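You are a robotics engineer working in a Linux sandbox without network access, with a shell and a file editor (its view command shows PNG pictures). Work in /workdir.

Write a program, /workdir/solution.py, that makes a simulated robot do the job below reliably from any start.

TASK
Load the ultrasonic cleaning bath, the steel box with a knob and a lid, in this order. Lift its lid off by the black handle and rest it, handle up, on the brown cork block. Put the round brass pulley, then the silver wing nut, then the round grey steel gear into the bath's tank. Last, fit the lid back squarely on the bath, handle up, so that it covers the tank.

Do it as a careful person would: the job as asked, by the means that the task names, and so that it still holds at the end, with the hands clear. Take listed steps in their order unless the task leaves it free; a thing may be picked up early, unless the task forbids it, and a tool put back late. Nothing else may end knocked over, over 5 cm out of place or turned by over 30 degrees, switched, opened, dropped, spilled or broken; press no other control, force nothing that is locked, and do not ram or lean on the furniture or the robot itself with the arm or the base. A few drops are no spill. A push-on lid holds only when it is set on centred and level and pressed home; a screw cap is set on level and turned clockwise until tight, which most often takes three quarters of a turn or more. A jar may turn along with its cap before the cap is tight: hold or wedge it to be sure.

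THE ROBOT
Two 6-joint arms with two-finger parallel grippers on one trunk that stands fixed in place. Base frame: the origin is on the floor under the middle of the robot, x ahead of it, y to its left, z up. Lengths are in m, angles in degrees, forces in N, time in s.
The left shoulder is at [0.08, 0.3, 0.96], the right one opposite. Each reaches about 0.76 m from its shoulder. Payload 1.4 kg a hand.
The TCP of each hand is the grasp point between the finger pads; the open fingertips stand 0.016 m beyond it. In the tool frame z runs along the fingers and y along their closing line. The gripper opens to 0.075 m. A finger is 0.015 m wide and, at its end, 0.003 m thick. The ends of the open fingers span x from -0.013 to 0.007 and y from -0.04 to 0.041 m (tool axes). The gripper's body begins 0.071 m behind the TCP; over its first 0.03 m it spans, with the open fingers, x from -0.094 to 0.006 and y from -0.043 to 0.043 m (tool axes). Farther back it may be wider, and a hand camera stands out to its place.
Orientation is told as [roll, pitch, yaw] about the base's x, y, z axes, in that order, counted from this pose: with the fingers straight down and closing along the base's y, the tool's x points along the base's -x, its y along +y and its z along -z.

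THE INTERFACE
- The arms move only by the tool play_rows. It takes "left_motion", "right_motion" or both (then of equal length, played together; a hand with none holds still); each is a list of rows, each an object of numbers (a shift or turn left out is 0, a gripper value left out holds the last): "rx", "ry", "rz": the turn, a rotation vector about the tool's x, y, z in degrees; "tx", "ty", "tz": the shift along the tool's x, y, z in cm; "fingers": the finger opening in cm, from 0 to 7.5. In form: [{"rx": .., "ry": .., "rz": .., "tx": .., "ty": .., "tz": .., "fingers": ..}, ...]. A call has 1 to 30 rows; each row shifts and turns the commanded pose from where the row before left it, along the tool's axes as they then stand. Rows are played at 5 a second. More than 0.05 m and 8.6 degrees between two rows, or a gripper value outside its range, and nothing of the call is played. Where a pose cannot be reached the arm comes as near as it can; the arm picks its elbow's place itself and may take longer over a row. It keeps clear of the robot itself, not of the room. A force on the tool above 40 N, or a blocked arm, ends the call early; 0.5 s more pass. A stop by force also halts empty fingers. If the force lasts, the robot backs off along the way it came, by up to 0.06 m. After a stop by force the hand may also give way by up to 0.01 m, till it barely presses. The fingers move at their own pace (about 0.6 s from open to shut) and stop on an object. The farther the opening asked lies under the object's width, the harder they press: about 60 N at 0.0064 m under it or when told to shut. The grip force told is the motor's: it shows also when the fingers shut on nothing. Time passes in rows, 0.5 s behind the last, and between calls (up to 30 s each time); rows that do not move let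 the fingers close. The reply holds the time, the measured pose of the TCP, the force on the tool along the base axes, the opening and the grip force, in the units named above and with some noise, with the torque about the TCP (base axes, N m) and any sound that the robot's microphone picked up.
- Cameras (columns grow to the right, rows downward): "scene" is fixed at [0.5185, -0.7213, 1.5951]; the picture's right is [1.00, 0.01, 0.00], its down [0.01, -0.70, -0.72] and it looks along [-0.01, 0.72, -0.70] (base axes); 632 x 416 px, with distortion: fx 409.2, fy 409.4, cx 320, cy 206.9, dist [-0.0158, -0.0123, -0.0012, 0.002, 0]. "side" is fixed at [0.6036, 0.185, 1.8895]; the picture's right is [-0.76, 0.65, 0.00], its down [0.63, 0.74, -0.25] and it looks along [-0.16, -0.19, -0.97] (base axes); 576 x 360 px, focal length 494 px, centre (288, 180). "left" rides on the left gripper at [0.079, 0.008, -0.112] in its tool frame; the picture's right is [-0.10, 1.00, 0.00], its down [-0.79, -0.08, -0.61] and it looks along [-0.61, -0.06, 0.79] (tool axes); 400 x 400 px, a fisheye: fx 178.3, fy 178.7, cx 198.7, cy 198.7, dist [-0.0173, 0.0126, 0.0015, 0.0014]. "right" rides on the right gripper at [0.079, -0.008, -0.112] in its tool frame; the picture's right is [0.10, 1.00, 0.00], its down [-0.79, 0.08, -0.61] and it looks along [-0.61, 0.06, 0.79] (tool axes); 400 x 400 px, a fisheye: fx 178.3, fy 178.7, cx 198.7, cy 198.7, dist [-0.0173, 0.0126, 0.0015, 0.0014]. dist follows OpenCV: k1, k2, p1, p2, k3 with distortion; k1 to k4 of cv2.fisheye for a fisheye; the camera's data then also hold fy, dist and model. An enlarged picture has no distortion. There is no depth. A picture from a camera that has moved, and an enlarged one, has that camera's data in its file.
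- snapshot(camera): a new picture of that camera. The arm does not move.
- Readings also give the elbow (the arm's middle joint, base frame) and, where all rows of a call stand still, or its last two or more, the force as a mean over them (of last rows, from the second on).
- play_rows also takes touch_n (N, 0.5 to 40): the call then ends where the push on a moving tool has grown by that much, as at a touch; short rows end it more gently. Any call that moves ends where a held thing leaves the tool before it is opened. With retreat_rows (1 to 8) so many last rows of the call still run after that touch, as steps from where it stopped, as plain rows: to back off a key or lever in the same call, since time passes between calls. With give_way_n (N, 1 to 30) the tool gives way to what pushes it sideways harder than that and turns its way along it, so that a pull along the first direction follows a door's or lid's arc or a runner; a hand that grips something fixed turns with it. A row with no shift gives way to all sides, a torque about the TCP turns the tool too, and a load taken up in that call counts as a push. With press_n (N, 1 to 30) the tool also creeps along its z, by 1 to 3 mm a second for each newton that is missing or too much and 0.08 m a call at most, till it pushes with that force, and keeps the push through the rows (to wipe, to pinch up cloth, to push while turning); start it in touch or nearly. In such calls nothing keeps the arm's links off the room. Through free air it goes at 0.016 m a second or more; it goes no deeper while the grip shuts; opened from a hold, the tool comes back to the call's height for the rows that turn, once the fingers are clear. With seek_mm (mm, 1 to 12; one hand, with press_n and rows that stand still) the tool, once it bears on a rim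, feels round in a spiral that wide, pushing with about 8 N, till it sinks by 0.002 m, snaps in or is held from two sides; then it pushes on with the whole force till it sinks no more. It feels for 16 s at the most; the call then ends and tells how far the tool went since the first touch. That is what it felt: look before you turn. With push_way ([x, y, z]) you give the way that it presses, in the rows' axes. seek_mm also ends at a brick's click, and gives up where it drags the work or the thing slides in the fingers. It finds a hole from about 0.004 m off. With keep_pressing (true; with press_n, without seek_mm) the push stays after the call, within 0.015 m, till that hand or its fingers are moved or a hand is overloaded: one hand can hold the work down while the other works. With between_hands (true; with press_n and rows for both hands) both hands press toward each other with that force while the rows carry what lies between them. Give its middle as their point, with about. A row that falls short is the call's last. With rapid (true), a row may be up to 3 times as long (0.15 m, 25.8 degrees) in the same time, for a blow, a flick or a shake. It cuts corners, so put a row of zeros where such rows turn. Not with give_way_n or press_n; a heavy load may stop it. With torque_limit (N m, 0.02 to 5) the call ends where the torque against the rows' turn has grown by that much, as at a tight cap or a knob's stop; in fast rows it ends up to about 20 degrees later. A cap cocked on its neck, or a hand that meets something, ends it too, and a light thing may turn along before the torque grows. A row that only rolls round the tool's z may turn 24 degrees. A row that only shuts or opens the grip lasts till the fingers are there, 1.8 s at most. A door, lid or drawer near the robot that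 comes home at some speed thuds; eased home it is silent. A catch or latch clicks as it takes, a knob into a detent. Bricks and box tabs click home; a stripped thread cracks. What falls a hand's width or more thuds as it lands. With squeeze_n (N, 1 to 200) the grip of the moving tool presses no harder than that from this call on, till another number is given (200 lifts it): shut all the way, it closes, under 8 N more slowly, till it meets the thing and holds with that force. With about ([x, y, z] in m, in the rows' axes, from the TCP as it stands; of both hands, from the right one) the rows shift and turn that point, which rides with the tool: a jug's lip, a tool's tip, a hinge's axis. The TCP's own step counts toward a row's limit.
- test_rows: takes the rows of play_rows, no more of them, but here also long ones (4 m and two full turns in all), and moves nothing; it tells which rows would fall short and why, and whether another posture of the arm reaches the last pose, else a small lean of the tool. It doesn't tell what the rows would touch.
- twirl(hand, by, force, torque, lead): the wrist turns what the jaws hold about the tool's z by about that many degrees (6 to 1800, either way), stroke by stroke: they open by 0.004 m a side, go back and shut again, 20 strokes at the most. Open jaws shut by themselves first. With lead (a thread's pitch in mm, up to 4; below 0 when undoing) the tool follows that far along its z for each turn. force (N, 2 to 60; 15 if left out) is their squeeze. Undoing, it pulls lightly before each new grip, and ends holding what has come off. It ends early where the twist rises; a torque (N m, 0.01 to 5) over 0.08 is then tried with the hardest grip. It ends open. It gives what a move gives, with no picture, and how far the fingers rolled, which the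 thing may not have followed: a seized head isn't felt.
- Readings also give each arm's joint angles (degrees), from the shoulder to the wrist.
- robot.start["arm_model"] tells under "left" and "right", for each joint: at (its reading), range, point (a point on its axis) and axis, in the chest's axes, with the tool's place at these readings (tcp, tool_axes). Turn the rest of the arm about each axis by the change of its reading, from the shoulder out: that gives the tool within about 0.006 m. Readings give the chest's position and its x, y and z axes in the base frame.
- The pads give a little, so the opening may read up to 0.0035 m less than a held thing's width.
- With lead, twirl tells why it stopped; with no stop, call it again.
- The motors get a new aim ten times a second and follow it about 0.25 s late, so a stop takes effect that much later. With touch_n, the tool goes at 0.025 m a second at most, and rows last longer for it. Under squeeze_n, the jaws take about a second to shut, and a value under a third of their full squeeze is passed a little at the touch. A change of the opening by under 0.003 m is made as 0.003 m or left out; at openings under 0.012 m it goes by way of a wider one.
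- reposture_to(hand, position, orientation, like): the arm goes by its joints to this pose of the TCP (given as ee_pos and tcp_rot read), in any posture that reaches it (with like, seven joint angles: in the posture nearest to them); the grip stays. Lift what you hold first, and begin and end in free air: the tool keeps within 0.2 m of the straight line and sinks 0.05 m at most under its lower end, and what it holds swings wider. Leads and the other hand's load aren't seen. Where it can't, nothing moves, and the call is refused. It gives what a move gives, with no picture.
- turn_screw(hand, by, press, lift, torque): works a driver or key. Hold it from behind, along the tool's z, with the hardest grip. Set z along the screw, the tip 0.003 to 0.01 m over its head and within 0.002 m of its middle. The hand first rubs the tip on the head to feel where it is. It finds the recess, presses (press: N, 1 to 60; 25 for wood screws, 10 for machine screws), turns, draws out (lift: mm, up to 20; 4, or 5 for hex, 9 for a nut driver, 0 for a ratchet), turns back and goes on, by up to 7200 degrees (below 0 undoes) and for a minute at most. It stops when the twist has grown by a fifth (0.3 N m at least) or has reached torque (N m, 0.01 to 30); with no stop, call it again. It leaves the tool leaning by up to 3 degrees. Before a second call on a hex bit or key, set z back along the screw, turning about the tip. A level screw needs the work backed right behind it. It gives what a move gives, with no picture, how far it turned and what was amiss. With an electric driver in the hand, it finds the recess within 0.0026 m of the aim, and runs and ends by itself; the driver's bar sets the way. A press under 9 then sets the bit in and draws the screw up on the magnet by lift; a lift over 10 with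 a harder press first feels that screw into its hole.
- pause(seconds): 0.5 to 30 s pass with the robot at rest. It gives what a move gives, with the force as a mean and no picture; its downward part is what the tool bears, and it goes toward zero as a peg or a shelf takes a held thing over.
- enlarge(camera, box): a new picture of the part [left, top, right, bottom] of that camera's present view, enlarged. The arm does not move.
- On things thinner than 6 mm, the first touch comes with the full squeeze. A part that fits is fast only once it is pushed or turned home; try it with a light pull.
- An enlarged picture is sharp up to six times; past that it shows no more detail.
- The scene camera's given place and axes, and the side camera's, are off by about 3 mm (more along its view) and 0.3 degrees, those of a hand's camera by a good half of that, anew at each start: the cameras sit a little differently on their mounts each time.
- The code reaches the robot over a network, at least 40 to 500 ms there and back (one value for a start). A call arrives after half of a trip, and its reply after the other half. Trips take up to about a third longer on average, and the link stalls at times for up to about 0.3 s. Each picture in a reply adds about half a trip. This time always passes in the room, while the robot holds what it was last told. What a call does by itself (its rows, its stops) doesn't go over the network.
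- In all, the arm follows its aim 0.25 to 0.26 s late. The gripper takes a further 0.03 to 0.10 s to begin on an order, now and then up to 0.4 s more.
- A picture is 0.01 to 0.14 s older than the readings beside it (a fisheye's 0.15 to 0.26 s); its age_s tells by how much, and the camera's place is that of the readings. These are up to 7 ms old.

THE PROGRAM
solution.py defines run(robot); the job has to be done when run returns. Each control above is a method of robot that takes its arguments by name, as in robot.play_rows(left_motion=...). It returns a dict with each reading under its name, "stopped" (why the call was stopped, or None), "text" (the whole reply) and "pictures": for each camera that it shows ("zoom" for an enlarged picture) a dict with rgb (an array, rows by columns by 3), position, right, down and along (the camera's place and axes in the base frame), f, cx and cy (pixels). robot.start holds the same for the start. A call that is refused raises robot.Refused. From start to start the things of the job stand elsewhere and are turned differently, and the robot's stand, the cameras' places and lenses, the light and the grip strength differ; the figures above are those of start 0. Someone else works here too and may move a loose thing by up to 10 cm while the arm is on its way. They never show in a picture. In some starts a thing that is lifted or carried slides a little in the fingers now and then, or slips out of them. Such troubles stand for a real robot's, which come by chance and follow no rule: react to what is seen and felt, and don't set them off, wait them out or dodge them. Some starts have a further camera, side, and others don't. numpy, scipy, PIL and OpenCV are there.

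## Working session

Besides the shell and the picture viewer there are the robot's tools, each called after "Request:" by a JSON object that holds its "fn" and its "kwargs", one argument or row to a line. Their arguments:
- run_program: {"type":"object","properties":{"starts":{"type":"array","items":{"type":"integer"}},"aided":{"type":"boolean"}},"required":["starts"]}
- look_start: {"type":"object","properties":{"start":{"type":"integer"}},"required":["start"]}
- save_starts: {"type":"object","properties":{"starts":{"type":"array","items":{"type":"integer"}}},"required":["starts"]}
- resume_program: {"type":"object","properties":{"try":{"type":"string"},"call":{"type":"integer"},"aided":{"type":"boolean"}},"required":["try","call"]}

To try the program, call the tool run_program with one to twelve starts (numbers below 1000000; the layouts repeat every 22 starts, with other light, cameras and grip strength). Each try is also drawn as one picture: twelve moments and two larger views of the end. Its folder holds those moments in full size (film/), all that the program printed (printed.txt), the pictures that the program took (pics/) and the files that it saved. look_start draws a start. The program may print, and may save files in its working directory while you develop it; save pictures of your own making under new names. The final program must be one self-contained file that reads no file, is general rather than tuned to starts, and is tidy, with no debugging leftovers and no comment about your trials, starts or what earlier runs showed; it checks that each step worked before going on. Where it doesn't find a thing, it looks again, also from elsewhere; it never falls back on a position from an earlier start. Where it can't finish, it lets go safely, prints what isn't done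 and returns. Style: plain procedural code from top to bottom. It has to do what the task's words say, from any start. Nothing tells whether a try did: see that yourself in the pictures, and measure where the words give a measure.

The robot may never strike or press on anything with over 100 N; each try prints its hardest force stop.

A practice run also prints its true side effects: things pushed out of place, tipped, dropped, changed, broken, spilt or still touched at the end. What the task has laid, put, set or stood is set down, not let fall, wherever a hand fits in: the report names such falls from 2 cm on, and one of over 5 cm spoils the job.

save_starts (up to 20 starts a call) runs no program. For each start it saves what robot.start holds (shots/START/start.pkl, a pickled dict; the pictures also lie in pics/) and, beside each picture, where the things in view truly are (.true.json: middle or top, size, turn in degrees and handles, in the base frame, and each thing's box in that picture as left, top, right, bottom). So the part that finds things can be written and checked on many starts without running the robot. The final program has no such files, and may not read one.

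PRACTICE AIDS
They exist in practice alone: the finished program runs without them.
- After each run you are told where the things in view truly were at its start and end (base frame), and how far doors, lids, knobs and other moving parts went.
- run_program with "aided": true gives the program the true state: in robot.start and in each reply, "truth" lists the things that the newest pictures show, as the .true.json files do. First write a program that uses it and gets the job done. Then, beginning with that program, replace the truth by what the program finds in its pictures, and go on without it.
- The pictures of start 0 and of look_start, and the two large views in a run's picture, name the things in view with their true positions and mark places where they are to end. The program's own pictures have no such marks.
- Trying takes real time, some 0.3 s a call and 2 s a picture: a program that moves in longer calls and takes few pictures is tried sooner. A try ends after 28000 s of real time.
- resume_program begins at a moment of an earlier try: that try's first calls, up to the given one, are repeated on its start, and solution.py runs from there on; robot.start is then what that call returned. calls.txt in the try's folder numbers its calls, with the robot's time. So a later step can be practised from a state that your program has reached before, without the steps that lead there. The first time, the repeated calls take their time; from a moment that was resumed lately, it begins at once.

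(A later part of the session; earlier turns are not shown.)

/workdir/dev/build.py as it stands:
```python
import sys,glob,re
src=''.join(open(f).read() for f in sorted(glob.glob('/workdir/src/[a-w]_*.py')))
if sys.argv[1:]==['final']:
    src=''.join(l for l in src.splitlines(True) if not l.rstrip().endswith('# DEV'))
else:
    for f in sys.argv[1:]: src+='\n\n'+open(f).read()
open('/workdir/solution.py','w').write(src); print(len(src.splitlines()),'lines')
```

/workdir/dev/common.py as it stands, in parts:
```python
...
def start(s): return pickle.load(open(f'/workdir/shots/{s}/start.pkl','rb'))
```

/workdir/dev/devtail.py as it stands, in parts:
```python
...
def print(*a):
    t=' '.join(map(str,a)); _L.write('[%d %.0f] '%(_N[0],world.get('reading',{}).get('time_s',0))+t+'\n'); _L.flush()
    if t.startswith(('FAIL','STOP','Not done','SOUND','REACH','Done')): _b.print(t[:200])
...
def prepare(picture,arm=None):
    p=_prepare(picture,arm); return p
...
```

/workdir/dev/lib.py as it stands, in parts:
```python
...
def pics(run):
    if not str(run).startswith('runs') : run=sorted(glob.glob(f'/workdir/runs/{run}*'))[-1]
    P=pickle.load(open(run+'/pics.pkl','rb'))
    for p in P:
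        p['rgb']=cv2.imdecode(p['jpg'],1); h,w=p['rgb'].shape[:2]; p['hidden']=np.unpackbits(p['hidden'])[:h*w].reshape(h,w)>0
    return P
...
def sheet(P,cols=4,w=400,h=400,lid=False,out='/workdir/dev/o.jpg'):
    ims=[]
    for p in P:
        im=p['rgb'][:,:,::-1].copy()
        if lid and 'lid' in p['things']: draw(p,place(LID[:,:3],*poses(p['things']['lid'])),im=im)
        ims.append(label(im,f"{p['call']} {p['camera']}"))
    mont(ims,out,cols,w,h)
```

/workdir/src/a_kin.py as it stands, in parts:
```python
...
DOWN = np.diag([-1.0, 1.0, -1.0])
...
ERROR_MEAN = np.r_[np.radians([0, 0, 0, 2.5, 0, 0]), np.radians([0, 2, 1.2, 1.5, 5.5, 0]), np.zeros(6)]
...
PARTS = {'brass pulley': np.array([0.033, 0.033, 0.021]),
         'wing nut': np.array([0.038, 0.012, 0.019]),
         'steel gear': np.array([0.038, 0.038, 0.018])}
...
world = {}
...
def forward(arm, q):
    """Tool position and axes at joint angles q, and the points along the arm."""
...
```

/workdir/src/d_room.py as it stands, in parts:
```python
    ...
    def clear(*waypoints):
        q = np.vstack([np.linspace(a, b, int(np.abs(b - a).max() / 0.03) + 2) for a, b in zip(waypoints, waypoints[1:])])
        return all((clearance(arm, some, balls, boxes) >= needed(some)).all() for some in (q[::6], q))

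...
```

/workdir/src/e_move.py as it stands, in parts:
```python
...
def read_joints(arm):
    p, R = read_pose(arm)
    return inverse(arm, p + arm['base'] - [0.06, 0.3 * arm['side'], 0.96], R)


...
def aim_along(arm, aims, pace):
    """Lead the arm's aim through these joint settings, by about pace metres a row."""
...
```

```bash
cd /workdir; for s in 0 11; do cat runs/012_start$s/dev.txt | cut -c1-200; echo; done; cat runs/012_start9/dev.txt | cut -c1-210
```

```text
no side
[1 0] closed {'scene': 0.48}
[4 10]     TRUE closed [-0.6 -2.7  0. ] yaw 0 tilt 0 z 0.976
[22 53] calib left 581 0.35 [-4.9  0.8  1.9  0.1] [-0.1 -1.  -0.  -1.2  0.4  0.2]
[23 53]   block guesses [(array([604.9, 488.4]), 0.17)]
[25 60]   block [539.7 225.2 810.  -97.4] 0.42
[27 64]   block [606.4 562.7 810.   60.4] 0.22
[29 69]   block [538.7 219.2 810.   81.1] 0.4
[31 76]   block [ 421.6 -136.3  810.    73.9] 0.25
[33 86] Not done: lid on the cork block, brass pulley in the tank, wing nut in the tank, steel gear in the tank, lid back on the bath
[33 86] cpu 7 drift [array([-0.3, -0.4,  0.6,  0.2, -0.4, -0.5]), array([ 0.2, -0.5,  0.6, -0.4,  0.2,  0.2])]

no side
[1 0] closed {'scene': 0.37}
[4 10]     TRUE closed [ 1.  -0.5  0. ] yaw 1 tilt 0 z 0.976
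[21 50] calib left 740 0.33 [12.  -0.8 -1.3 -0.4] [ 0.4  0.  -0.5  3.   0.1 -0.6]
[22 50]   block guesses [(array([384.7, 412.5]), 0.32)]
[24 57]   block [387.6 416.7 810.   89.8] 0.37
[26 60]   block [509.7 760.5 810.   60.6] 0.24
[28 65]   block [385.5 414.2 810.  -89.9] 0.39
[31 78]   block [507.3 -60.6 810.   22.4] 0.15
[33 88] Not done: lid on the cork block, brass pulley in the tank, wing nut in the tank, steel gear in the tank, lid back on the bath
[33 88] cpu 7 drift [array([-0.5, -0.5,  0.3,  0.4, -0.5, -0.1]), array([-0.1, -0.2,  0.1, -0.1, -0.1, -0. ])]

no side
[1 0] closed {'scene': 0.37}
[4 10]     TRUE closed [-4.8  8.5  0. ] yaw 1 tilt 0 z 0.976
[22 53] calib left 734 0.36 [ 9.7 -9.7  1.9 -1. ] [ 1.  -0.8  0.3  0.7 -0.  -1.6]
[23 53]   block guesses [(array([532.3, 223.2]), 0.29)]
[25 60]   block [533.9 226.8 810.  -30.3] 0.52
[25 60]     TRUE block [-8.9  9.2  0. ] yaw 1 tilt 0 z 0.795
[25 60]   lid plan left 7.1 [34.2 48.7  6. ] [-0.6  0.7]
[29 74]   near lid [-1.2  5.5  0.  -0.4] 0.23 [-1.1  4.6] 0.35
[35 85]   grip 0.0072 [-0.7  0.6 -0.9]
[39 93]   carry 0.0072 1.2
[40 93]     TRUE carry [-5.8  7.5 -1. ] yaw 1 tilt 0 z 1.007
[42 102]   carry 0.0072 1.9
[43 102]     TRUE carry [-12.8   6.3   1. ] yaw 1 tilt 0 z 1.009
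[45 108]   carry 0.0072 0.8
[46 108]     TRUE carry [-9.8  7.3 -1. ] yaw 2 tilt 1 z 0.837
[49 115]   touch True 0.02 [ 5.8 -1.  -2.2] [-3.3, 0.1, 5.9]
[54 125]   lid [540.6 226.  813.  -87.7] 0.49 [ 0.2  1.6  1.3 -0.5  0.5 -1.9] 0.51
[54 125]     TRUE found [-9.6  8.  -0. ] yaw 1 tilt 0 z 0.826
[57 136] rim [-12.6  -2.7   3.   -1.4] 0.47
[57 136]   tank plan left [ -9.9  -9.3 -10.9] [179.9 -17.1 -32.3] [-86.9   2.7  -0.9] [ 2. -9. -9. -9. -9. -9. -9.]
[57 136]   tank plan right [10.1  8.4  8. ] [171.1  -7.5  54.4] [-79.8  13.4  15.5] [23. 15. 11. 10. 10. 10. 10.]
[58 136]   note brass pulley [(array([ 564. , -375.2]), 1.0), (array([ 504.4, -351.9]), 1.9)]
[58 136]   note wing nut [(array([ 506.3, -424.7]), 0.4), (array([ 834.1, -170.3]), 1.2)]
[58 136]   note steel gear [(array([ 504.4, -351.9]), 0.1), (array([ 564. , -375.2]), 1.0)]
[58 136] brass pulley
[58 136]   pick plan right 21.5 [-113.7   -0.    15.3]
[58 136]   pick plan left -423.3 [-143.8   -6.9   48.7]
[75 182] calib right 597 0.41 [12.6  0.1  9.2  0. ] [ 0.  -0.1  0.   1.5  0.7 -2.8]
[77 189]   note brass pulley [(array([ 569.5, -376. ]), 0.9), (array([ 503.5, -351.5]), 2.1)]
[77 189]   note wing nut [(array([ 507.7, -426.9]), 0.5)]
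[77 189]   note steel gear [(array([ 503.5, -351.5]), 0.3), (array([ 569.5, -376. ]), 1.1), (array([ 730. , -536.1]), 1.8)]
[78 189]   close brass pulley [(array([ 569.3, -376.7,  788. ,  117.2]), 37.0, 37.0, 1012, 0.48, 0.81, 0.8)]
[78 189]   pick plan right 21.7 [-124.5    0.    13.1]
[81 197]   near [(array([1.8, 2. ]), 1294)]
[81 197]     TRUE near [-4.3  3.7  2. ] yaw -30 tilt 0 z 0.79
[81 197]   crossed [0.8 1.8 1.1]
[85 205]   touch True 0.02 [-0.3 -0.5 -2.1] [1.3, -0.4, 7.3]
[87 208] MOVED brass pulley [0.565, -0.373, 0.79] [0.565, -0.371, 0.791] 87.0 86.0
[87 210]   grip 0.0323 [-0.3  0.   3. ] [-3.9  0.   9.7]
[90 214]     TRUE lifted [-4.7  3.  -2.9] yaw 85 tilt 0 z 0.839
[90 214]   tank plan right [11.1 10.6 10.2] [180.  -20.8   0.7] [76.2 25.6 13.4] [40. 21. 14. 13. 12.  8. 11.]
[92 223]     TRUE tank [-7.8  0.9 -1.2] yaw -8 tilt 38 z 0.987
[94 229]   down 3 1.2 0.0323 [-10.3, -4.3, -4.0]
[94 229]     TRUE tank [-7.1  3.5  0.6] yaw -5 tilt 30 z 0.959
[95 232]   down 6 2.7 0.0319 [-3.8, -1.6, -0.5]
[95 232]     TRUE tank [-6.8  2.3 -0.4] yaw -3 tilt 26 z 0.928
[96 235]   down 9 1.5 0.0323 [-6.0, -3.0, -1.4]
[96 235]     TRUE tank [-6.1  3.1  0.2] yaw -2 tilt 25 z 0.896
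[97 237]   down 12 1.9 0.0323 [-1.7, -0.9, 0.3]
[98 237]     TRUE bottom [-5.7  2.9 -0. ] yaw -1 tilt 26 z 0.865
[106 255]   rim [-2.3  2.4  0.   0.1] 0.26
[107 255]     TRUE in [ -1.5   1.6 -13.9] yaw -4 tilt 0 z 0.85
[107 255] wing nut
[107 255]   pick plan right 21.8 [180.    0.   11.6]
[107 255]   pick plan left -450.1 [39.4 28.6 48.7]
[109 262]   note wing nut [(array([ 509.1, -424.8]), 0.8)]
[109 262]   note steel gear [(array([ 502.2, -351.4]), 0.1)]
[110 262]   close wing nut [(array([ 506.3, -426.2,  788. , -146.1]), 40.0, 13.0, 200, -0.03, 0.61, 0.3)]
[110 262]   pick plan right 21.8 [180.  -0.  12.]
[114 269]   near [(array([7.1, 5.6]), 241)]
[114 269]     TRUE near [-0.3  4.2  2. ] yaw 0 tilt 0 z 0.79
[114 269]   crossed [2.7 2.2 6.2]
[120 281]   touch True 0.02 [ 1.7 -0.7 -4.6] [-0.9, -0.1, 6.6]
[122 285]   grip 0.0114 [ 1.  -0.2 -0.3] [-2.9  0.   9.3]
[124 288]     TRUE lifted [-4.2  3.5 -4.8] yaw 34 tilt 1 z 0.834
[124 288]   tank plan right [11.7 11.6 10.6] [-0.9 17.7 -8.8] [-15.7  21.3   6.7] [30. 23. 20. 16. 11. 11. 11.]
[128 301]     TRUE tank [-6.3  2.  -0.8] yaw -66 tilt 55 z 0.988
[130 307]   down 3 1.3 0.0114 [-3.8, -0.7, 0.5]
[130 307]     TRUE tank [-5.9  1.5 -1. ] yaw -77 tilt 44 z 0.956
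[131 310]   down 6 1.6 0.0114 [1.3, -0.7, 1.3]
[131 310]     TRUE tank [-6.1  1.8 -1.2] yaw -83 tilt 36 z 0.922
[132 312]   down 9 2.3 0.0114 [-0.4, -1.3, 2.2]
[132 312]     TRUE tank [-5.3  2.2 -0.4] yaw -86 tilt 31 z 0.891
[136 320]   down 12 5.4 0.0114 [-7.3, -2.9, -1.5]
[137 320]     TRUE bottom [-5.   2.3 -0.4] yaw -87 tilt 29 z 0.861
[145 337]   rim [ 1.7 -0.1  0.  -0. ] 0.27
[146 337]     TRUE in [ 5.2  6.7 -6.2] yaw -88 tilt 0 z 0.85
[146 337] steel gear
[146 337]   pick plan right 22.0 [-180.     0.     8.6]
[146 337]   pick plan left -319.3 [153.9  -6.9  48.7]
[148 343]   note steel gear [(array([ 504.1, -354.7]), 0.2)]
[149 343]   close steel gear [(array([ 504.8, -355.3,  788. ,  116.8]), 40.0, 40.0, 1108, 0.07, 0.79, 0.2)]
[149 343]   pick plan right 22.0 [-129.5    0.     8.6]
[152 351]   near [(array([0.9, 4.1]), 1142)]
[152 351]     TRUE near [-2.8  6.3  1. ] yaw 42 tilt 0 z 0.789
[152 351]   crossed [0.6 3.7 0.4]
[155 358]   touch True 0.015 [-0.1 -1.2 -0.9] [1.9, 0.7, 7.0]
[157 362]   grip 0.0365 [-0.3 -1.   5. ] [-3.9  0.   9.1]
[160 366]     TRUE lifted [-3.4  3.7 -5.2] yaw -21 tilt 1 z 0.833
[160 366]   tank plan right [9.8 7.7 7.6] [172.6  -2.7  52.8] [-82.3   7.   14.8] [24. 14. 10. 11. 10. 10. 10.]
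[161 366] TEXT time_s: 376.0 | left_ee_pos: [0.2059, 0.5186, 1.0426] | left_tcp_rot: [-0.6, -31.0, 58.2] | left_contact_force: [1.0, -0.7, -0.9] | left_moment: [-0.03, 0.06, 0.04] | left_gripper_width: 0.0262 |
[161 366] MOVED ultrasonic bath [0.607, -0.08, 0.87] [0.649, -0.059, 0.871] -94.0 -72.0
[161 376] STOP stopped in row 30 (right hand): the arm was blocked (hand on something outside); the commanded pose is now the measured one [  3.8  47.3  69.5 -14.   53.6 -18.9] 0.0365
[161 376]   pick plan right 22.0 [-140.7    0.     8.6]
[165 387] MOVED steel gear [0.502, -0.351, 0.795] [0.507, -0.345, 0.789] -32.0 -28.0
[166 392]   touch True 0.02 [ 5.   8.2 -6.4] [-3.8, -0.1, 4.1]
[167 392] MOVED steel gear [0.507, -0.345, 0.789] [0.514, -0.335, 0.792] -28.0 -23.0
[170 401]   pick plan right 22.0 [-150.2   -0.     8.6]
[170 401]   pick plan left -328.0 [177.1   6.9  48.7]
[172 405]   note steel gear [(array([ 516.4, -338.8]), 0.1)]
[173 405]   close steel gear [(array([ 517. , -339.2,  788. ,  157. ]), 40.0, 39.0, 962, 0.06, 0.8, 0.2)]
[173 405]   pick plan right 22.0 [-168.2    0.     8.6]
[178 415]   near [(array([0.6, 2.1]), 1112)]
[178 415]     TRUE near [-3.   4.2  1. ] yaw 0 tilt 0 z 0.789
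[178 415]   crossed [0.5 1.9 0.1]
[181 423]   touch True 0.015 [-0.1  3.8 -0.4] [-5.5, -1.1, 4.9]
[182 423] MOVED steel gear [0.514, -0.335, 0.789] [0.515, -0.331, 0.789] -23.0 -17.0
[183 426] MOVED steel gear [0.515, -0.331, 0.789] [0.516, -0.319, 0.789] -17.0 -14.0
[183 428]   grip 0.0361 [ 4.4 13.4  8. ] [-0.1 -0.   8.1]
[186 432]     TRUE lifted [-3.8  4.7 -9.2] yaw -23 tilt 2 z 0.83
[186 432]   tank plan right [10.3  7.7  7.6] [172.   -3.5  53.5] [-79.7   8.2  14.1] [27. 17. 12. 11. 10. 10. 10.]
[187 432] MOVED ultrasonic bath [0.649, -0.059, 0.871] [0.645, -0.002, 0.872] -72.0 -73.0
[188 442] MOVED ultrasonic bath [0.645, -0.002, 0.872] [0.642, -0.001, 0.87] -73.0 -74.0
[196 463]     TRUE tank [-1.6 -0.3 -3.6] yaw 73 tilt 77 z 0.987
[200 475]   down 3 17.3 0.0361 [-1.0, -10.3, 1.9]
[200 475]     TRUE tank [-1.  -0.2 -2.4] yaw 63 tilt 63 z 0.96
[204 487]   down 6 30.2 0.0361 [5.0, -8.4, 8.8]
[204 487]     TRUE tank [-1.5  0.  -1.7] yaw 68 tilt 55 z 0.951
[208 503]   down 9 55.3 0.0361 [-3.6, -11.4, 11.3]
[208 503]     TRUE tank [-1.6  0.7  0.6] yaw 72 tilt 52 z 0.948
[212 524]   down 12 84.2 0.0361 [-5.0, -12.3, 19.2]
[213 524]     TRUE bottom [-2.3  0.3  3.6] yaw 75 tilt 52 z 0.948
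[228 578]   rim [25.1 -0.2  0.   1.9] 0.05
[229 578]     TRUE in [ 33.7   8.  -14.1] yaw 76 tilt 0 z 0.849
[229 578] lid back
[233 594]   lid [510.7 217.6 813.  -80.8] 0.29 [ 1.9 -0.6 19.2 -0.9 -1.2 19. ] 0.44
[233 594]     TRUE found [-8.6  5.  -6.2] yaw 2 tilt 20 z 0.839
[233 594]   lid plan left 7.0 [ 35.   48.7 -23.5] [ 0. -0.]
[237 608]   near lid [-2.5  5.   0.  -2.6] 0.19 [-2.6  4.5] 0.29
[243 619]   grip 0.0072 [ 0.3 -0.2 -0. ]
[247 629]   carry 0.0072 2.0
[248 629]     TRUE carry [-6.6  9.  -2. ] yaw 4 tilt 1 z 1.006
[250 637]   carry 0.0072 0.8
[251 637]     TRUE carry [-4.1  8.2 -4. ] yaw 3 tilt 1 z 1.004
[254 643]   carry 0.0072 1.3
[255 643]     TRUE carry [-4.1  8.2 -6. ] yaw 3 tilt 1 z 0.982
[258 651]   touch True 0.02 [ 0.2 -3.2 -3.8] [4.1, -2.2, 3.4]
[264 667]   seat [1.6 0.  0.  2.7] 0.38
[264 667] Done.
[264 667] cpu 32 drift [array([-0.1, -0.3,  0.4,  0.2,  0.2,  0.6]), array([ 4.8,  3.4, -3.7,  1.5,  3.5,  1.5])]
```

```bash
cd /workdir && grep -v "TRUE tank\|down " runs/012_start6/dev.txt | cut -c1-180; grep TEXT runs/012_start9/dev.txt | cut -c400-1000
```

```text
[2 0] closed {'scene': 0.44, 'side': 0.47}
[5 10]     TRUE closed [ 1.7 -2.3  0. ] yaw -0 tilt 0 z 0.976
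[23 48] calib left 555 0.42 [ 0.1 13.2 12.6  1. ] [-1.   0.1  0.6 -0.  -2.3  0.6]
[25 48]   block guesses [(array([428.1, 415.6]), 0.18), (array([567. , 537.7]), 0.63)]
[27 56]   block [559.7 537.8 810.   21.5] 0.6
[27 56]     TRUE block [ 8.3 -1.8  0. ] yaw -0 tilt 0 z 0.795
[27 56]   lid plan left 10.6 [19.9 44.7 44.7] [-0.2 -0.5]
[36 78]   near lid [-2.4  0.3  0.   0.2] 0.27 [-2.4  5.8] 0.44
[45 92]   grip 0.0073 [0.  0.1 0.8]
[49 99]   carry 0.0073 1.6
[50 99]     TRUE carry [ 2.7 -2.3 -2. ] yaw -0 tilt 0 z 1.006
[54 109]   carry 0.0073 2.0
[55 109]     TRUE carry [ 3.3 -3.3 -3. ] yaw -0 tilt 1 z 1.005
[57 114]   carry 0.0073 1.8
[58 114]     TRUE carry [ 6.3 -1.3 -1. ] yaw -0 tilt 1 z 0.837
[60 119]   touch True 0.015 [ 2.4  2.3 -1.2] [-3.2, -2.8, 2.8]
[65 128]   lid [562.  540.  813.  -44.4] 0.51 [ 0.2 -0.  -2.4  0.6 -1.7 -0.3] 0.52
[65 128]     TRUE found [ 9. -2. -0.] yaw 0 tilt 0 z 0.826
[68 138] rim [-11.3   2.2   3.    0.5] 0.6
[68 138]   tank plan left [11.  10.8 11. ] [183.9  -8.2 -21.5] [61.7 10.2  9.1] [38. 20. 17. 12.  9. 11. 11.]
[68 138]   tank plan right [-10.9 -11.3 -11.6] [136.4 -37.8  56.6] [ 38.  -35.2  -0.7] [ 19.  -6.  -9. -10. -10. -10. -10.]
[70 138]   note brass pulley [(array([ 623.9, -112.8]), 0.8), (array([ 627.5, -113.3]), 1.1), (array([ 865.3, -236.6]), 1.3)]
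[70 138]   note wing nut [(array([628.2,  24. ]), 1.1), (array([640. ,   8.1]), 1.6)]
[70 138]   note steel gear [(array([629.1,  19.9]), 0.6), (array([840.6, 120.2]), 1.1), (array([ 627.5, -113.3]), 1.1)]
[70 138] brass pulley
[70 138]   pick plan left -188.8 [-91.6   6.9  48.7]
[70 138]   pick plan right 20.2 [-24.8  -0.   34. ]
[87 179] calib right 794 0.44 [ 19.3 -10.6   8.1  -0.4] [-0.4 -0.4  0.1  3.3 -2.1  2.8]
[89 187]   note brass pulley [(array([ 624.9, -114.5]), 1.0)]
[89 187]   note wing nut []
[89 187]   note steel gear [(array([ 624.9, -114.5]), 1.0)]
[90 187]   close brass pulley [(array([ 625.3, -115.2,  788. , -152.2]), 36.0, 36.0, 975, 0.43, 0.8, 0.9)]
[90 187]   pick plan right 13.8 [-167.1   -0.    32.5]
[93 195]   near [(array([2. , 7.8]), 1355)]
[93 195]     TRUE near [0.7 0.2 2. ] yaw 14 tilt 0 z 0.79
[93 195]   crossed [-1.6  3.4  3.9]
[103 212]   touch True 0.02 [ 3.   0.8 -3.8] [-1.6, -1.2, 4.7]
[105 216]   grip 0.032 [3.7 0.6 1.7] [0.  0.  9.1]
[108 220]     TRUE lifted [-0.4 -2.6 -4.3] yaw 41 tilt 2 z 0.836
[110 226]   shared [0.5 0. ] 48 28
[110 226]   pick plan left 20.2 [-4.7  2.7 20.5]
[110 226]   pick plan right 20.5 [81.7 -0.  29.6]
[110 226]   pick plan right 20.5 [82.2 -0.  29.6]
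[114 239]   touch True 0.02 [ 1.6  0.1 -5.2] [1.4, 0.2, 5.9]
[118 245]   pick plan left 20.5 [-67.    0.3  16.1]
[118 245]   pick plan right 20.5 [82.3 -0.  29.5]
[123 264]   note brass pulley [(array([493.8,  12.1]), 1.1)]
[123 264]   note wing nut []
[123 264]   note steel gear [(array([493.8,  12.1]), 1.0)]
[124 264]   close brass pulley [(array([493.8,  11.6, 788. ,  64.3]), 36.0, 36.0, 938, 0.4, 0.8, 1.0)]
[124 264]   pick plan left 15.5 [-130.4    0.    18.1]
[129 274]   near [(array([3.4, 0.2]), 1232)]
[129 274]     TRUE near [ 9.2 -1.6  2. ] yaw 10 tilt 0 z 0.79
[129 274]   crossed [2.8 0.8 0.8]
[139 291]   touch True 0.015 [-0.2 -0.4 -0.8] [0.6, -2.0, 4.3]
[141 294]   grip 0.0328 [-1.  -0.2  3.1] [-3.7  0.  10.1]
[144 298]     TRUE lifted [ 6.2 -1.9 -2.5] yaw 74 tilt 0 z 0.835
[144 298]   tank plan left [12.5 12.5 12. ] [183.4 -10.2 -16.5] [48.6 13.7  6. ] [38. 20. 19. 14. 11. 12. 12.]
[157 329]     TRUE bottom [ 6.4 -3.3  1.5] yaw 45 tilt 36 z 0.858
[166 346]   rim [-2.   1.6  0.   0.8] 0.21
[167 346]     TRUE in [ 8.9 -6.4 -6.5] yaw 51 tilt 0 z 0.85
[167 346] wing nut
[167 346]   pick plan left -2.3 [172.4  -2.6  47. ]
[167 346]   pick plan right 15.7 [180.    9.3  40.9]
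[171 359]   note wing nut []
[171 359]   note steel gear [(array([629.7,  21.6]), 0.3)]
[173 362]   note wing nut []
[173 362]   note steel gear [(array([632.7,  19.2]), 0.3)]
[175 365]   note wing nut [(array([475.9, 139.8]), 0.8), (array([637.9,  13.2]), 1.1)]
[175 365]   note steel gear [(array([637.9,  13.2]), 2.2)]
[178 376]   close wing nut []
[181 386]   close wing nut []
[183 392]   note wing nut [(array([ 761.6, -411.6]), 1.9)]
[183 392]   note steel gear [(array([ 761.6, -411.6]), 1.3)]
[186 402]   close wing nut []
[189 412]   note wing nut []
[189 412]   note steel gear []
[191 414]   note wing nut []
[191 414]   note steel gear [(array([723.9, 638.3]), 0.9)]
[196 436]   note wing nut []
[196 436]   note steel gear [(array([742.1, -89.5]), 1.2), (array([428.9,  26.6]), 1.4)]
[198 440]   note wing nut [(array([467.2, 142.3]), 0.9)]
[198 440]   note steel gear []
[199 440]   close wing nut []
[201 444]   note wing nut []
[201 444]   note steel gear [(array([ 752.7, -403.7]), 1.6)]
[204 456]   note wing nut []
[204 456]   note steel gear []
[206 460]   note wing nut [(array([630.5, 731.2]), 1.7)]
[206 460]   note steel gear [(array([724.9, 655.9]), 1.3)]
[208 463]   close wing nut []
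[209 469] Not done: wing nut in the tank, steel gear in the tank, lid back on the bath
[209 469] cpu 29 drift [array([-0.5,  0.2, -0. ,  0.2, -0. , -0.6]), array([-0.3,  0. ,  0.3,  0.1,  0. ,  0.1])]
.9, -74.8, 88.8] | right_contact_force: [-6.8, -2.2, -1.2] | right_moment: [-0.1, -0.17, -0.09] | right_gripper_width: 0.0365 | right_grasp_force: 59.7 | right_joint angles: [3.8, 47.3, 0.0, 69.6, -14.0, 53.6, -18.9] | right_elbow: [0.2738, -0.286, 1.1391] | right joints allow a turn about the tool's z of: [130.0, -100.0] | chest position: [-0.0, 0.0002, 0.9599] | chest axes: [[1.0, 0.0003, 0.0], [-0.0003, 1.0, 0.0], [0.0, 0.0, 1.0]] | stops so far: 1 | stopped in row 30 (right hand): the arm was blocked (hand on something outside); the commanded pose 
```

```bash
cd /workdir && cat > /tmp/a.py <<'E'
exec(open('/workdir/dev/t_plan.py').read().split("if __name__")[0])
P=pics('012_start6'); S=[p for p in P if p['call'] in (166,167,171,175,178,181,198,199)]
P=pics('012_start0'); S+=[p for p in P if p['call'] in (25,29)]
P=pics('012_start11'); S+=[p for p in P if p['call'] in (24,28)]
for p in S: p['rgb']=np.where(p['hidden'][...,None],p['rgb']//2+np.uint8([40,0,0]),p['rgb'])
sheet(S)
E
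python3 /tmp/a.py
```

```text
(no output)
```

View /workdir/dev/o.jpg

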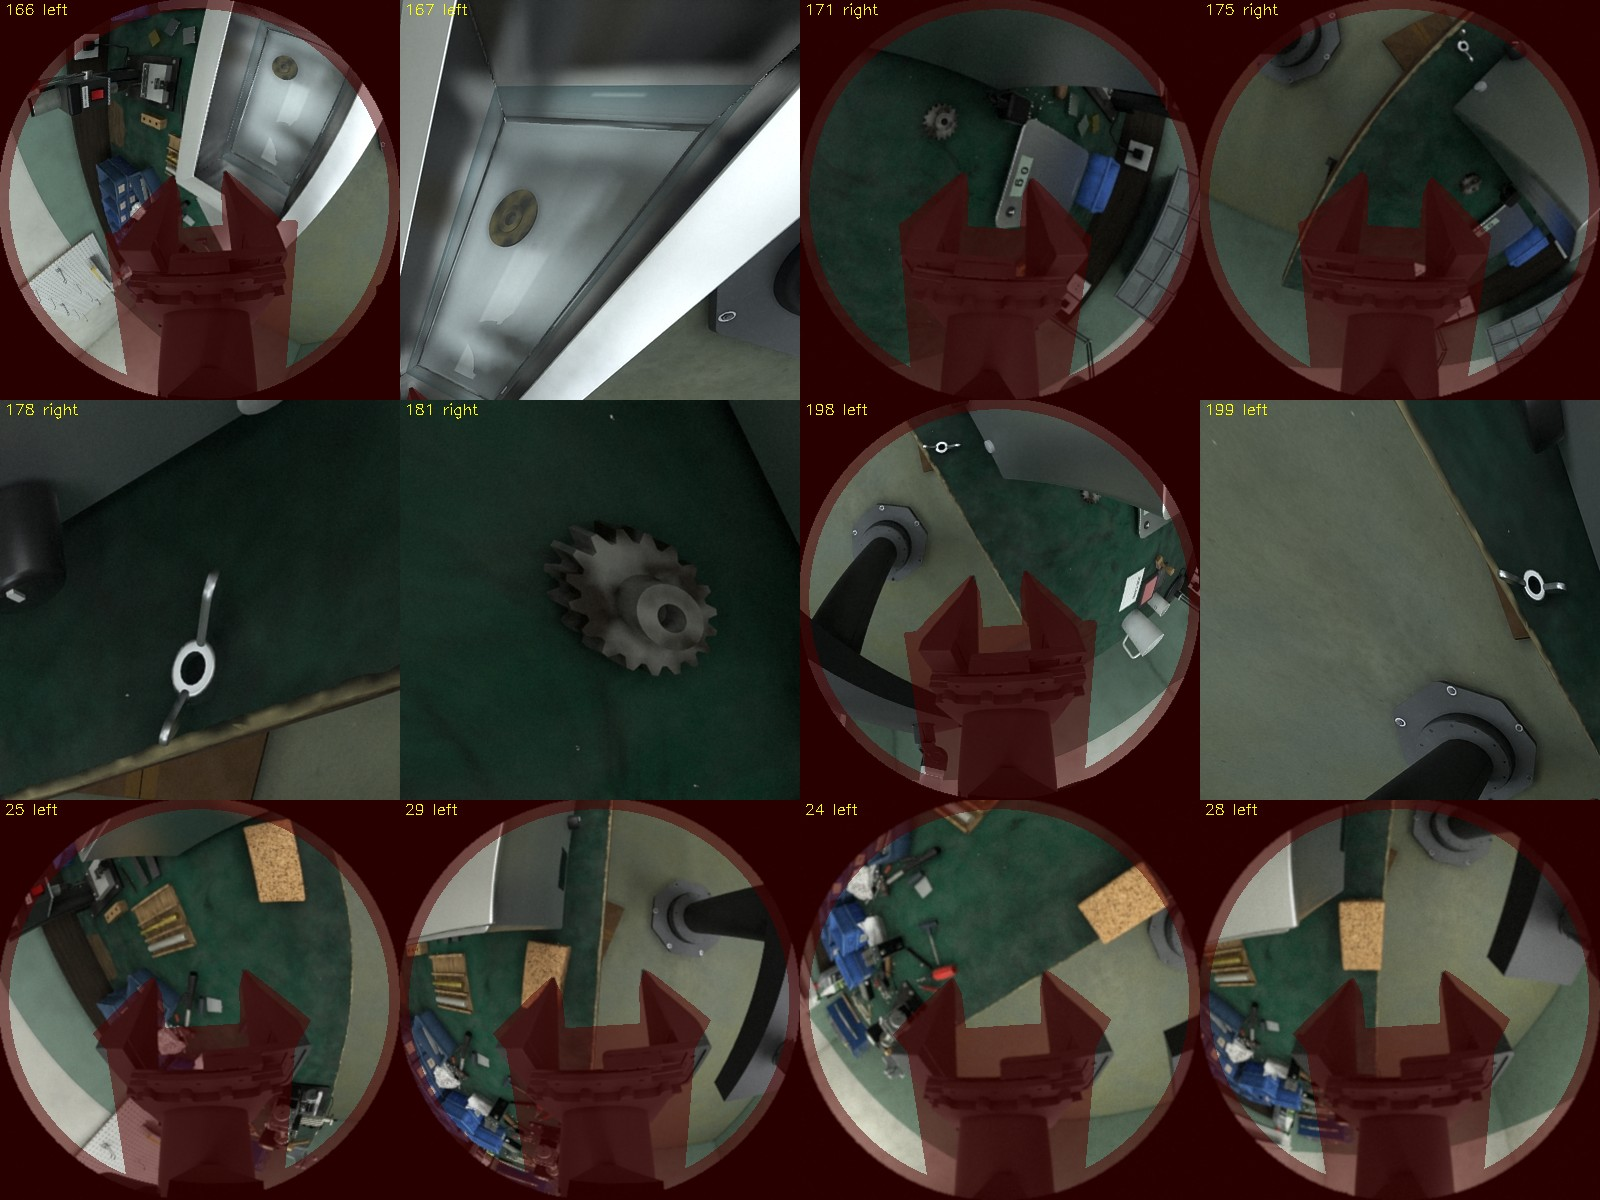

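```bash
cd /workdir && cat > dev/probe4.py <<'E'
def _run(robot):
    world.clear()
    world.update(robot=robot, reading=robot.start, arms={}, loaded=[], waiting=list(PARTS), log=[])
    for name, side in (('left', 1), ('right', -1)):
        arm = {'name': name, 'side': side, 'base': np.array([0.06, 0.3 * side, 0.96]), 'error': ERROR_MEAN, 'heading': np.zeros(6), 'calibrated': False}
        world['arms'][name], arm['aim'] = arm, read_joints(arm)
        prepare(robot.start['pictures'][name], arm)
    arm=world['arms']['right']
    def sync(q):
        p,R,_=forward(arm,q); t=world['reading']['time_s']; b=read_joints(arm)
        try:
            r=world['reading']=robot.reposture_to(hand='right',position=p.tolist(),orientation=Rotation.from_matrix(R@DOWN).as_euler('xyz',degrees=True).tolist(),like=np.insert(np.degrees(q),2,0).tolist())
            print('SYNC',round(r['time_s']-t,1),'before',np.degrees(b-q),'after',np.degrees(read_joints(arm)-q),r['stopped'],r['text'][-200:].replace('\n','|'))
        except robot.Refused as e: print('REFUSED',e)
        arm['aim']=q
    sync(read_joints(arm))
    for Q in ([-20,0,100,50,90,0],[-10,20,70,40,60,-80],[0,30,45,60,120,70],[-30,-10,120,-20,90,100],[-10,20,70,40,60,-80],[-20,0,100,50,90,0]):
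        q=np.radians(Q); aim_along(arm,[q],0.046); sync(q); sync(read_joints(arm))
    print(robot.test_rows(right_motion=[{'tz':1.0}])['text'])
E
python3 dev/build.py dev/devtail.py dev/probe4.py
```

```text
1274 lines
```

Request:
{"fn": "run_program", "kwargs": {
  "starts": [3],
  "aided": true
}}

```text
start 3: the program ran to its end; ended at 53 s after 22 calls; force stops 0; side effects: none; picture: runs/013_start3/film.png
truly, at the start (base frame, m): bath lid middle [0.54, -0.04, 0.976], turned -90.0 degrees; sanding block middle [0.495, 0.188, 0.795], turned -79.0 degrees; brass pulley middle [0.552, -0.378, 0.79], turned 32.0 degrees; wing nut middle [0.493, -0.28, 0.79], turned -11.0 degrees; steel gear middle [0.484, -0.378, 0.789], turned 103.0 degrees; ultrasonic bath middle [0.552, -0.04, 0.87], turned -90.0 degrees; ultrasonic bath power button middle [0.462, -0.135, 0.806], slid to -0.0 (shut 0.0, open 0.002); ultrasonic bath timer knob middle [0.456, -0.074, 0.812], turned to 0.0 degrees (shut 0.0, open 270.0); large screwdriver middle [0.544, 0.543, 0.792], turned -112.0 degrees; bath plug middle [0.652, -0.194, 0.8], turned -85.0 degrees; t-handle key middle [0.595, 0.485, 0.784], turned -35.0 degrees; bath cord middle [0.646, -0.145, 0.794]; digital scale tare button middle [0.709, -0.33, 0.799], slid to -0.0 (shut 0.0, open 0.002); sheet offcut middle [0.696, 0.405, 0.781], turned -90.0 degrees; small screwdriver middle [0.539, 0.606, 0.786], turned -128.0 degrees; black lever middle [0.605, 0.552, 0.787], turned -162.0 degrees
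truly, at the end (base frame, m): bath lid middle [0.54, -0.04, 0.976], turned -90.0 degrees; sanding block middle [0.495, 0.188, 0.795], turned -79.0 degrees; brass pulley middle [0.552, -0.378, 0.79], turned 32.0 degrees; wing nut middle [0.493, -0.28, 0.79], turned -11.0 degrees; steel gear middle [0.484, -0.378, 0.789], turned 103.0 degrees; ultrasonic bath middle [0.552, -0.04, 0.87], turned -90.0 degrees; large screwdriver middle [0.544, 0.543, 0.792], turned -112.0 degrees; t-handle key middle [0.595, 0.485, 0.784], turned -35.0 degrees; sheet offcut middle [0.696, 0.405, 0.781], turned -90.0 degrees; small screwdriver middle [0.539, 0.606, 0.786], turned -128.0 degrees; black lever middle [0.605, 0.552, 0.787], turned -162.0 degrees; ultrasonic bath power button middle [0.462, -0.135, 0.806], slid to -0.0 (shut 0.0, open 0.002); spacer tube middle [0.726, 0.402, 0.787], turned -117.0 degrees; aluminium bar middle [0.745, 0.239, 0.791], turned 87.0 degrees; brass bar middle [0.745, 0.196, 0.791], turned 86.0 degrees; bar tray middle [0.745, 0.197, 0.785], turned -90.0 degrees
truly, parts that move: ultrasonic bath power button slides from 0 (shut) to 2 (open) mm: -0 at the start, -0 to -0 on the way, -0 at the end; ultrasonic bath timer knob turns from 0 (shut) to 270 (open) degrees: 0 at the start, 0 to 0 on the way, 0 at the end; digital scale tare button slides from 0 (shut) to 2 (open) mm: -0 at the start, -0 to -0 on the way, -0 at the end; tailstock handwheel turns from 0 (shut) to 360 (open) degrees: -0 at the start, -0 to -0 on the way, -0 at the end
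REACH every row is in reach
```

```bash
cd /workdir && cat runs/013*/dev.txt | cut -c1-330
```

```text
[1 1] SYNC 1.0 before [0. 0. 0. 0. 0. 0.] after [-0.1  0.  -0.   0.  -0.1 -0.1] None ght_joint angles: [-0.2, 26.8, 0.0, 93.2, 59.6, 89.6, -0.2]|right_elbow: [0.199, -0.3011, 1.1962]|chest position: [0.0, -0.0001, 0.9599]|chest axes: [[1.0, 0.0, 0.0], [0.0, 1.0, 0.0], [0.0, 0.0, 1.0]]
[3 5] SYNC 1.1 before [ 0.1  0.9 -0.6  0.7  0.1 -0.1] after [ 0.1  0.9 -0.6  0.7  0.1 -0.1] None ght_joint angles: [-19.9, 0.9, 0.0, 99.4, 50.7, 90.0, -0.1]|right_elbow: [0.0832, -0.3078, 1.224]|chest position: [0.0, -0.0001, 0.9599]|chest axes: [[1.0, 0.0, 0.0], [0.0, 1.0, 0.0], [0.0, 0.0, 1.0]]
[4 6] SYNC 1.2 before [0. 0. 0. 0. 0. 0.] after [ 0.  -0.   0.1 -0.1 -0.  -0.1] None ght_joint angles: [-19.9, 1.0, 0.0, 99.5, 50.7, 90.0, -0.2]|right_elbow: [0.0832, -0.3078, 1.224]|chest position: [0.0, -0.0001, 0.9599]|chest axes: [[1.0, 0.0, 0.0], [0.0, 1.0, 0.0], [0.0, 0.0, 1.0]]
[6 13] SYNC 1.1 before [-0.2 -0.6  0.5  0.3  0.3  0.2] after [-0.2 -0.6  0.7  0.1  0.3  0.3] None t_joint angles: [-10.2, 19.4, 0.0, 70.6, 40.1, 60.3, -79.7]|right_elbow: [0.1661, -0.319, 1.2087]|chest position: [0.0, -0.0001, 0.9599]|chest axes: [[1.0, 0.0, 0.0], [0.0, 1.0, 0.0], [0.0, 0.0, 1.0]]
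[7 14] SYNC 1.2 before [0. 0. 0. 0. 0. 0.] after [-0.1  0.1 -0.2  0.2  0.  -0. ] None t_joint angles: [-10.2, 19.4, 0.0, 70.6, 40.2, 60.3, -79.6]|right_elbow: [0.1661, -0.319, 1.2087]|chest position: [0.0, -0.0001, 0.9599]|chest axes: [[1.0, 0.0, 0.0], [0.0, 1.0, 0.0], [0.0, 0.0, 1.0]]
[10 24] SYNC 1.2 before [-0.1 -0.4  0.1 -0.1 -0.5 -0.2] after [-0.1 -0.4  0.2 -0.1 -0.5 -0.2] None ight_joint angles: [-0.1, 29.7, 0.0, 45.1, 59.9, 119.5, 69.8]|right_elbow: [0.2111, -0.3, 1.1892]|chest position: [0.0, -0.0001, 0.9599]|chest axes: [[1.0, 0.0, 0.0], [0.0, 1.0, 0.0], [0.0, 0.0, 1.0]]
[11 26] SYNC 1.1 before [0. 0. 0. 0. 0. 0.] after [-0.1  0.  -0.1  0.1 -0.  -0. ] None ight_joint angles: [-0.2, 29.6, 0.0, 45.0, 59.9, 119.4, 69.7]|right_elbow: [0.2111, -0.3, 1.1892]|chest position: [0.0, -0.0001, 0.9599]|chest axes: [[1.0, 0.0, 0.0], [0.0, 1.0, 0.0], [0.0, 0.0, 1.0]]
[13 31] SYNC 1.1 before [ 0.3  0.7 -0.3  0.5  0.6 -0.4] after [ 0.2  0.6 -0.3  0.5  0.3 -0.4] None ht_joint angles: [-29.8, -9.4, 0.0, 119.7, -19.5, 90.4, 99.6]|right_elbow: [0.0401, -0.288, 1.22]|chest position: [0.0, -0.0001, 0.9599]|chest axes: [[1.0, 0.0, 0.0], [0.0, 1.0, 0.0], [0.0, 0.0, 1.0]]
[14 32] SYNC 1.2 before [0. 0. 0. 0. 0. 0.] after [ 0.1  0.  -0.   0.1  0.1  0. ] None ht_joint angles: [-29.7, -9.4, 0.0, 119.7, -19.5, 90.4, 99.6]|right_elbow: [0.0399, -0.289, 1.22]|chest position: [0.0, -0.0001, 0.9599]|chest axes: [[1.0, 0.0, 0.0], [0.0, 1.0, 0.0], [0.0, 0.0, 1.0]]
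[17 43] SYNC 1.2 before [-0.3 -0.4  0.1 -0.2  0.   0.2] after [-0.3 -0.4  0.1 -0.2  0.   0.2] None t_joint angles: [-10.2, 19.6, 0.0, 70.0, 39.8, 60.1, -79.8]|right_elbow: [0.1669, -0.319, 1.2091]|chest position: [0.0, -0.0001, 0.9599]|chest axes: [[1.0, 0.0, 0.0], [0.0, 1.0, 0.0], [0.0, 0.0, 1.0]]
[18 44] SYNC 1.1 before [0. 0. 0. 0. 0. 0.] after [-0.1 -0.1 -0.   0.1  0.1  0.1] None _joint angles: [-10.4, 19.6, 0.0, 70.0, 39.9, 60.1, -79.8]|right_elbow: [0.1671, -0.3199, 1.2092]|chest position: [0.0, -0.0001, 0.9599]|chest axes: [[1.0, 0.0, 0.0], [0.0, 1.0, 0.0], [0.0, 0.0, 1.0]]
[20 52] SYNC 1.2 before [ 0.   0.3 -0.1 -0.2 -0.4 -0.2] after [-0.   0.3 -0.1 -0.2 -0.4 -0.2] None ght_joint angles: [-19.9, 0.3, 0.0, 99.9, 49.8, 89.7, -0.1]|right_elbow: [0.0801, -0.3071, 1.224]|chest position: [0.0, -0.0001, 0.9599]|chest axes: [[1.0, 0.0, 0.0], [0.0, 1.0, 0.0], [0.0, 0.0, 1.0]]
[21 53] SYNC 1.1 before [0. 0. 0. 0. 0. 0.] after [ 0.1  0.   0.  -0.  -0.  -0. ] None ght_joint angles: [-19.9, 0.3, 0.0, 99.9, 49.8, 89.6, -0.1]|right_elbow: [0.0801, -0.3071, 1.224]|chest position: [0.0, -0.0001, 0.9599]|chest axes: [[1.0, 0.0, 0.0], [0.0, 1.0, 0.0], [0.0, 0.0, 1.0]]
[22 53] REACH every row is in reach 
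[22 53] every row is in reach
[22 53] cpu 0 drift [array([ 0. ,  0.1, -0.1,  0.1,  0. ,  0. ]), array([-0.1, -0. , -0. ,  0. ,  0. ,  0. ])]
```

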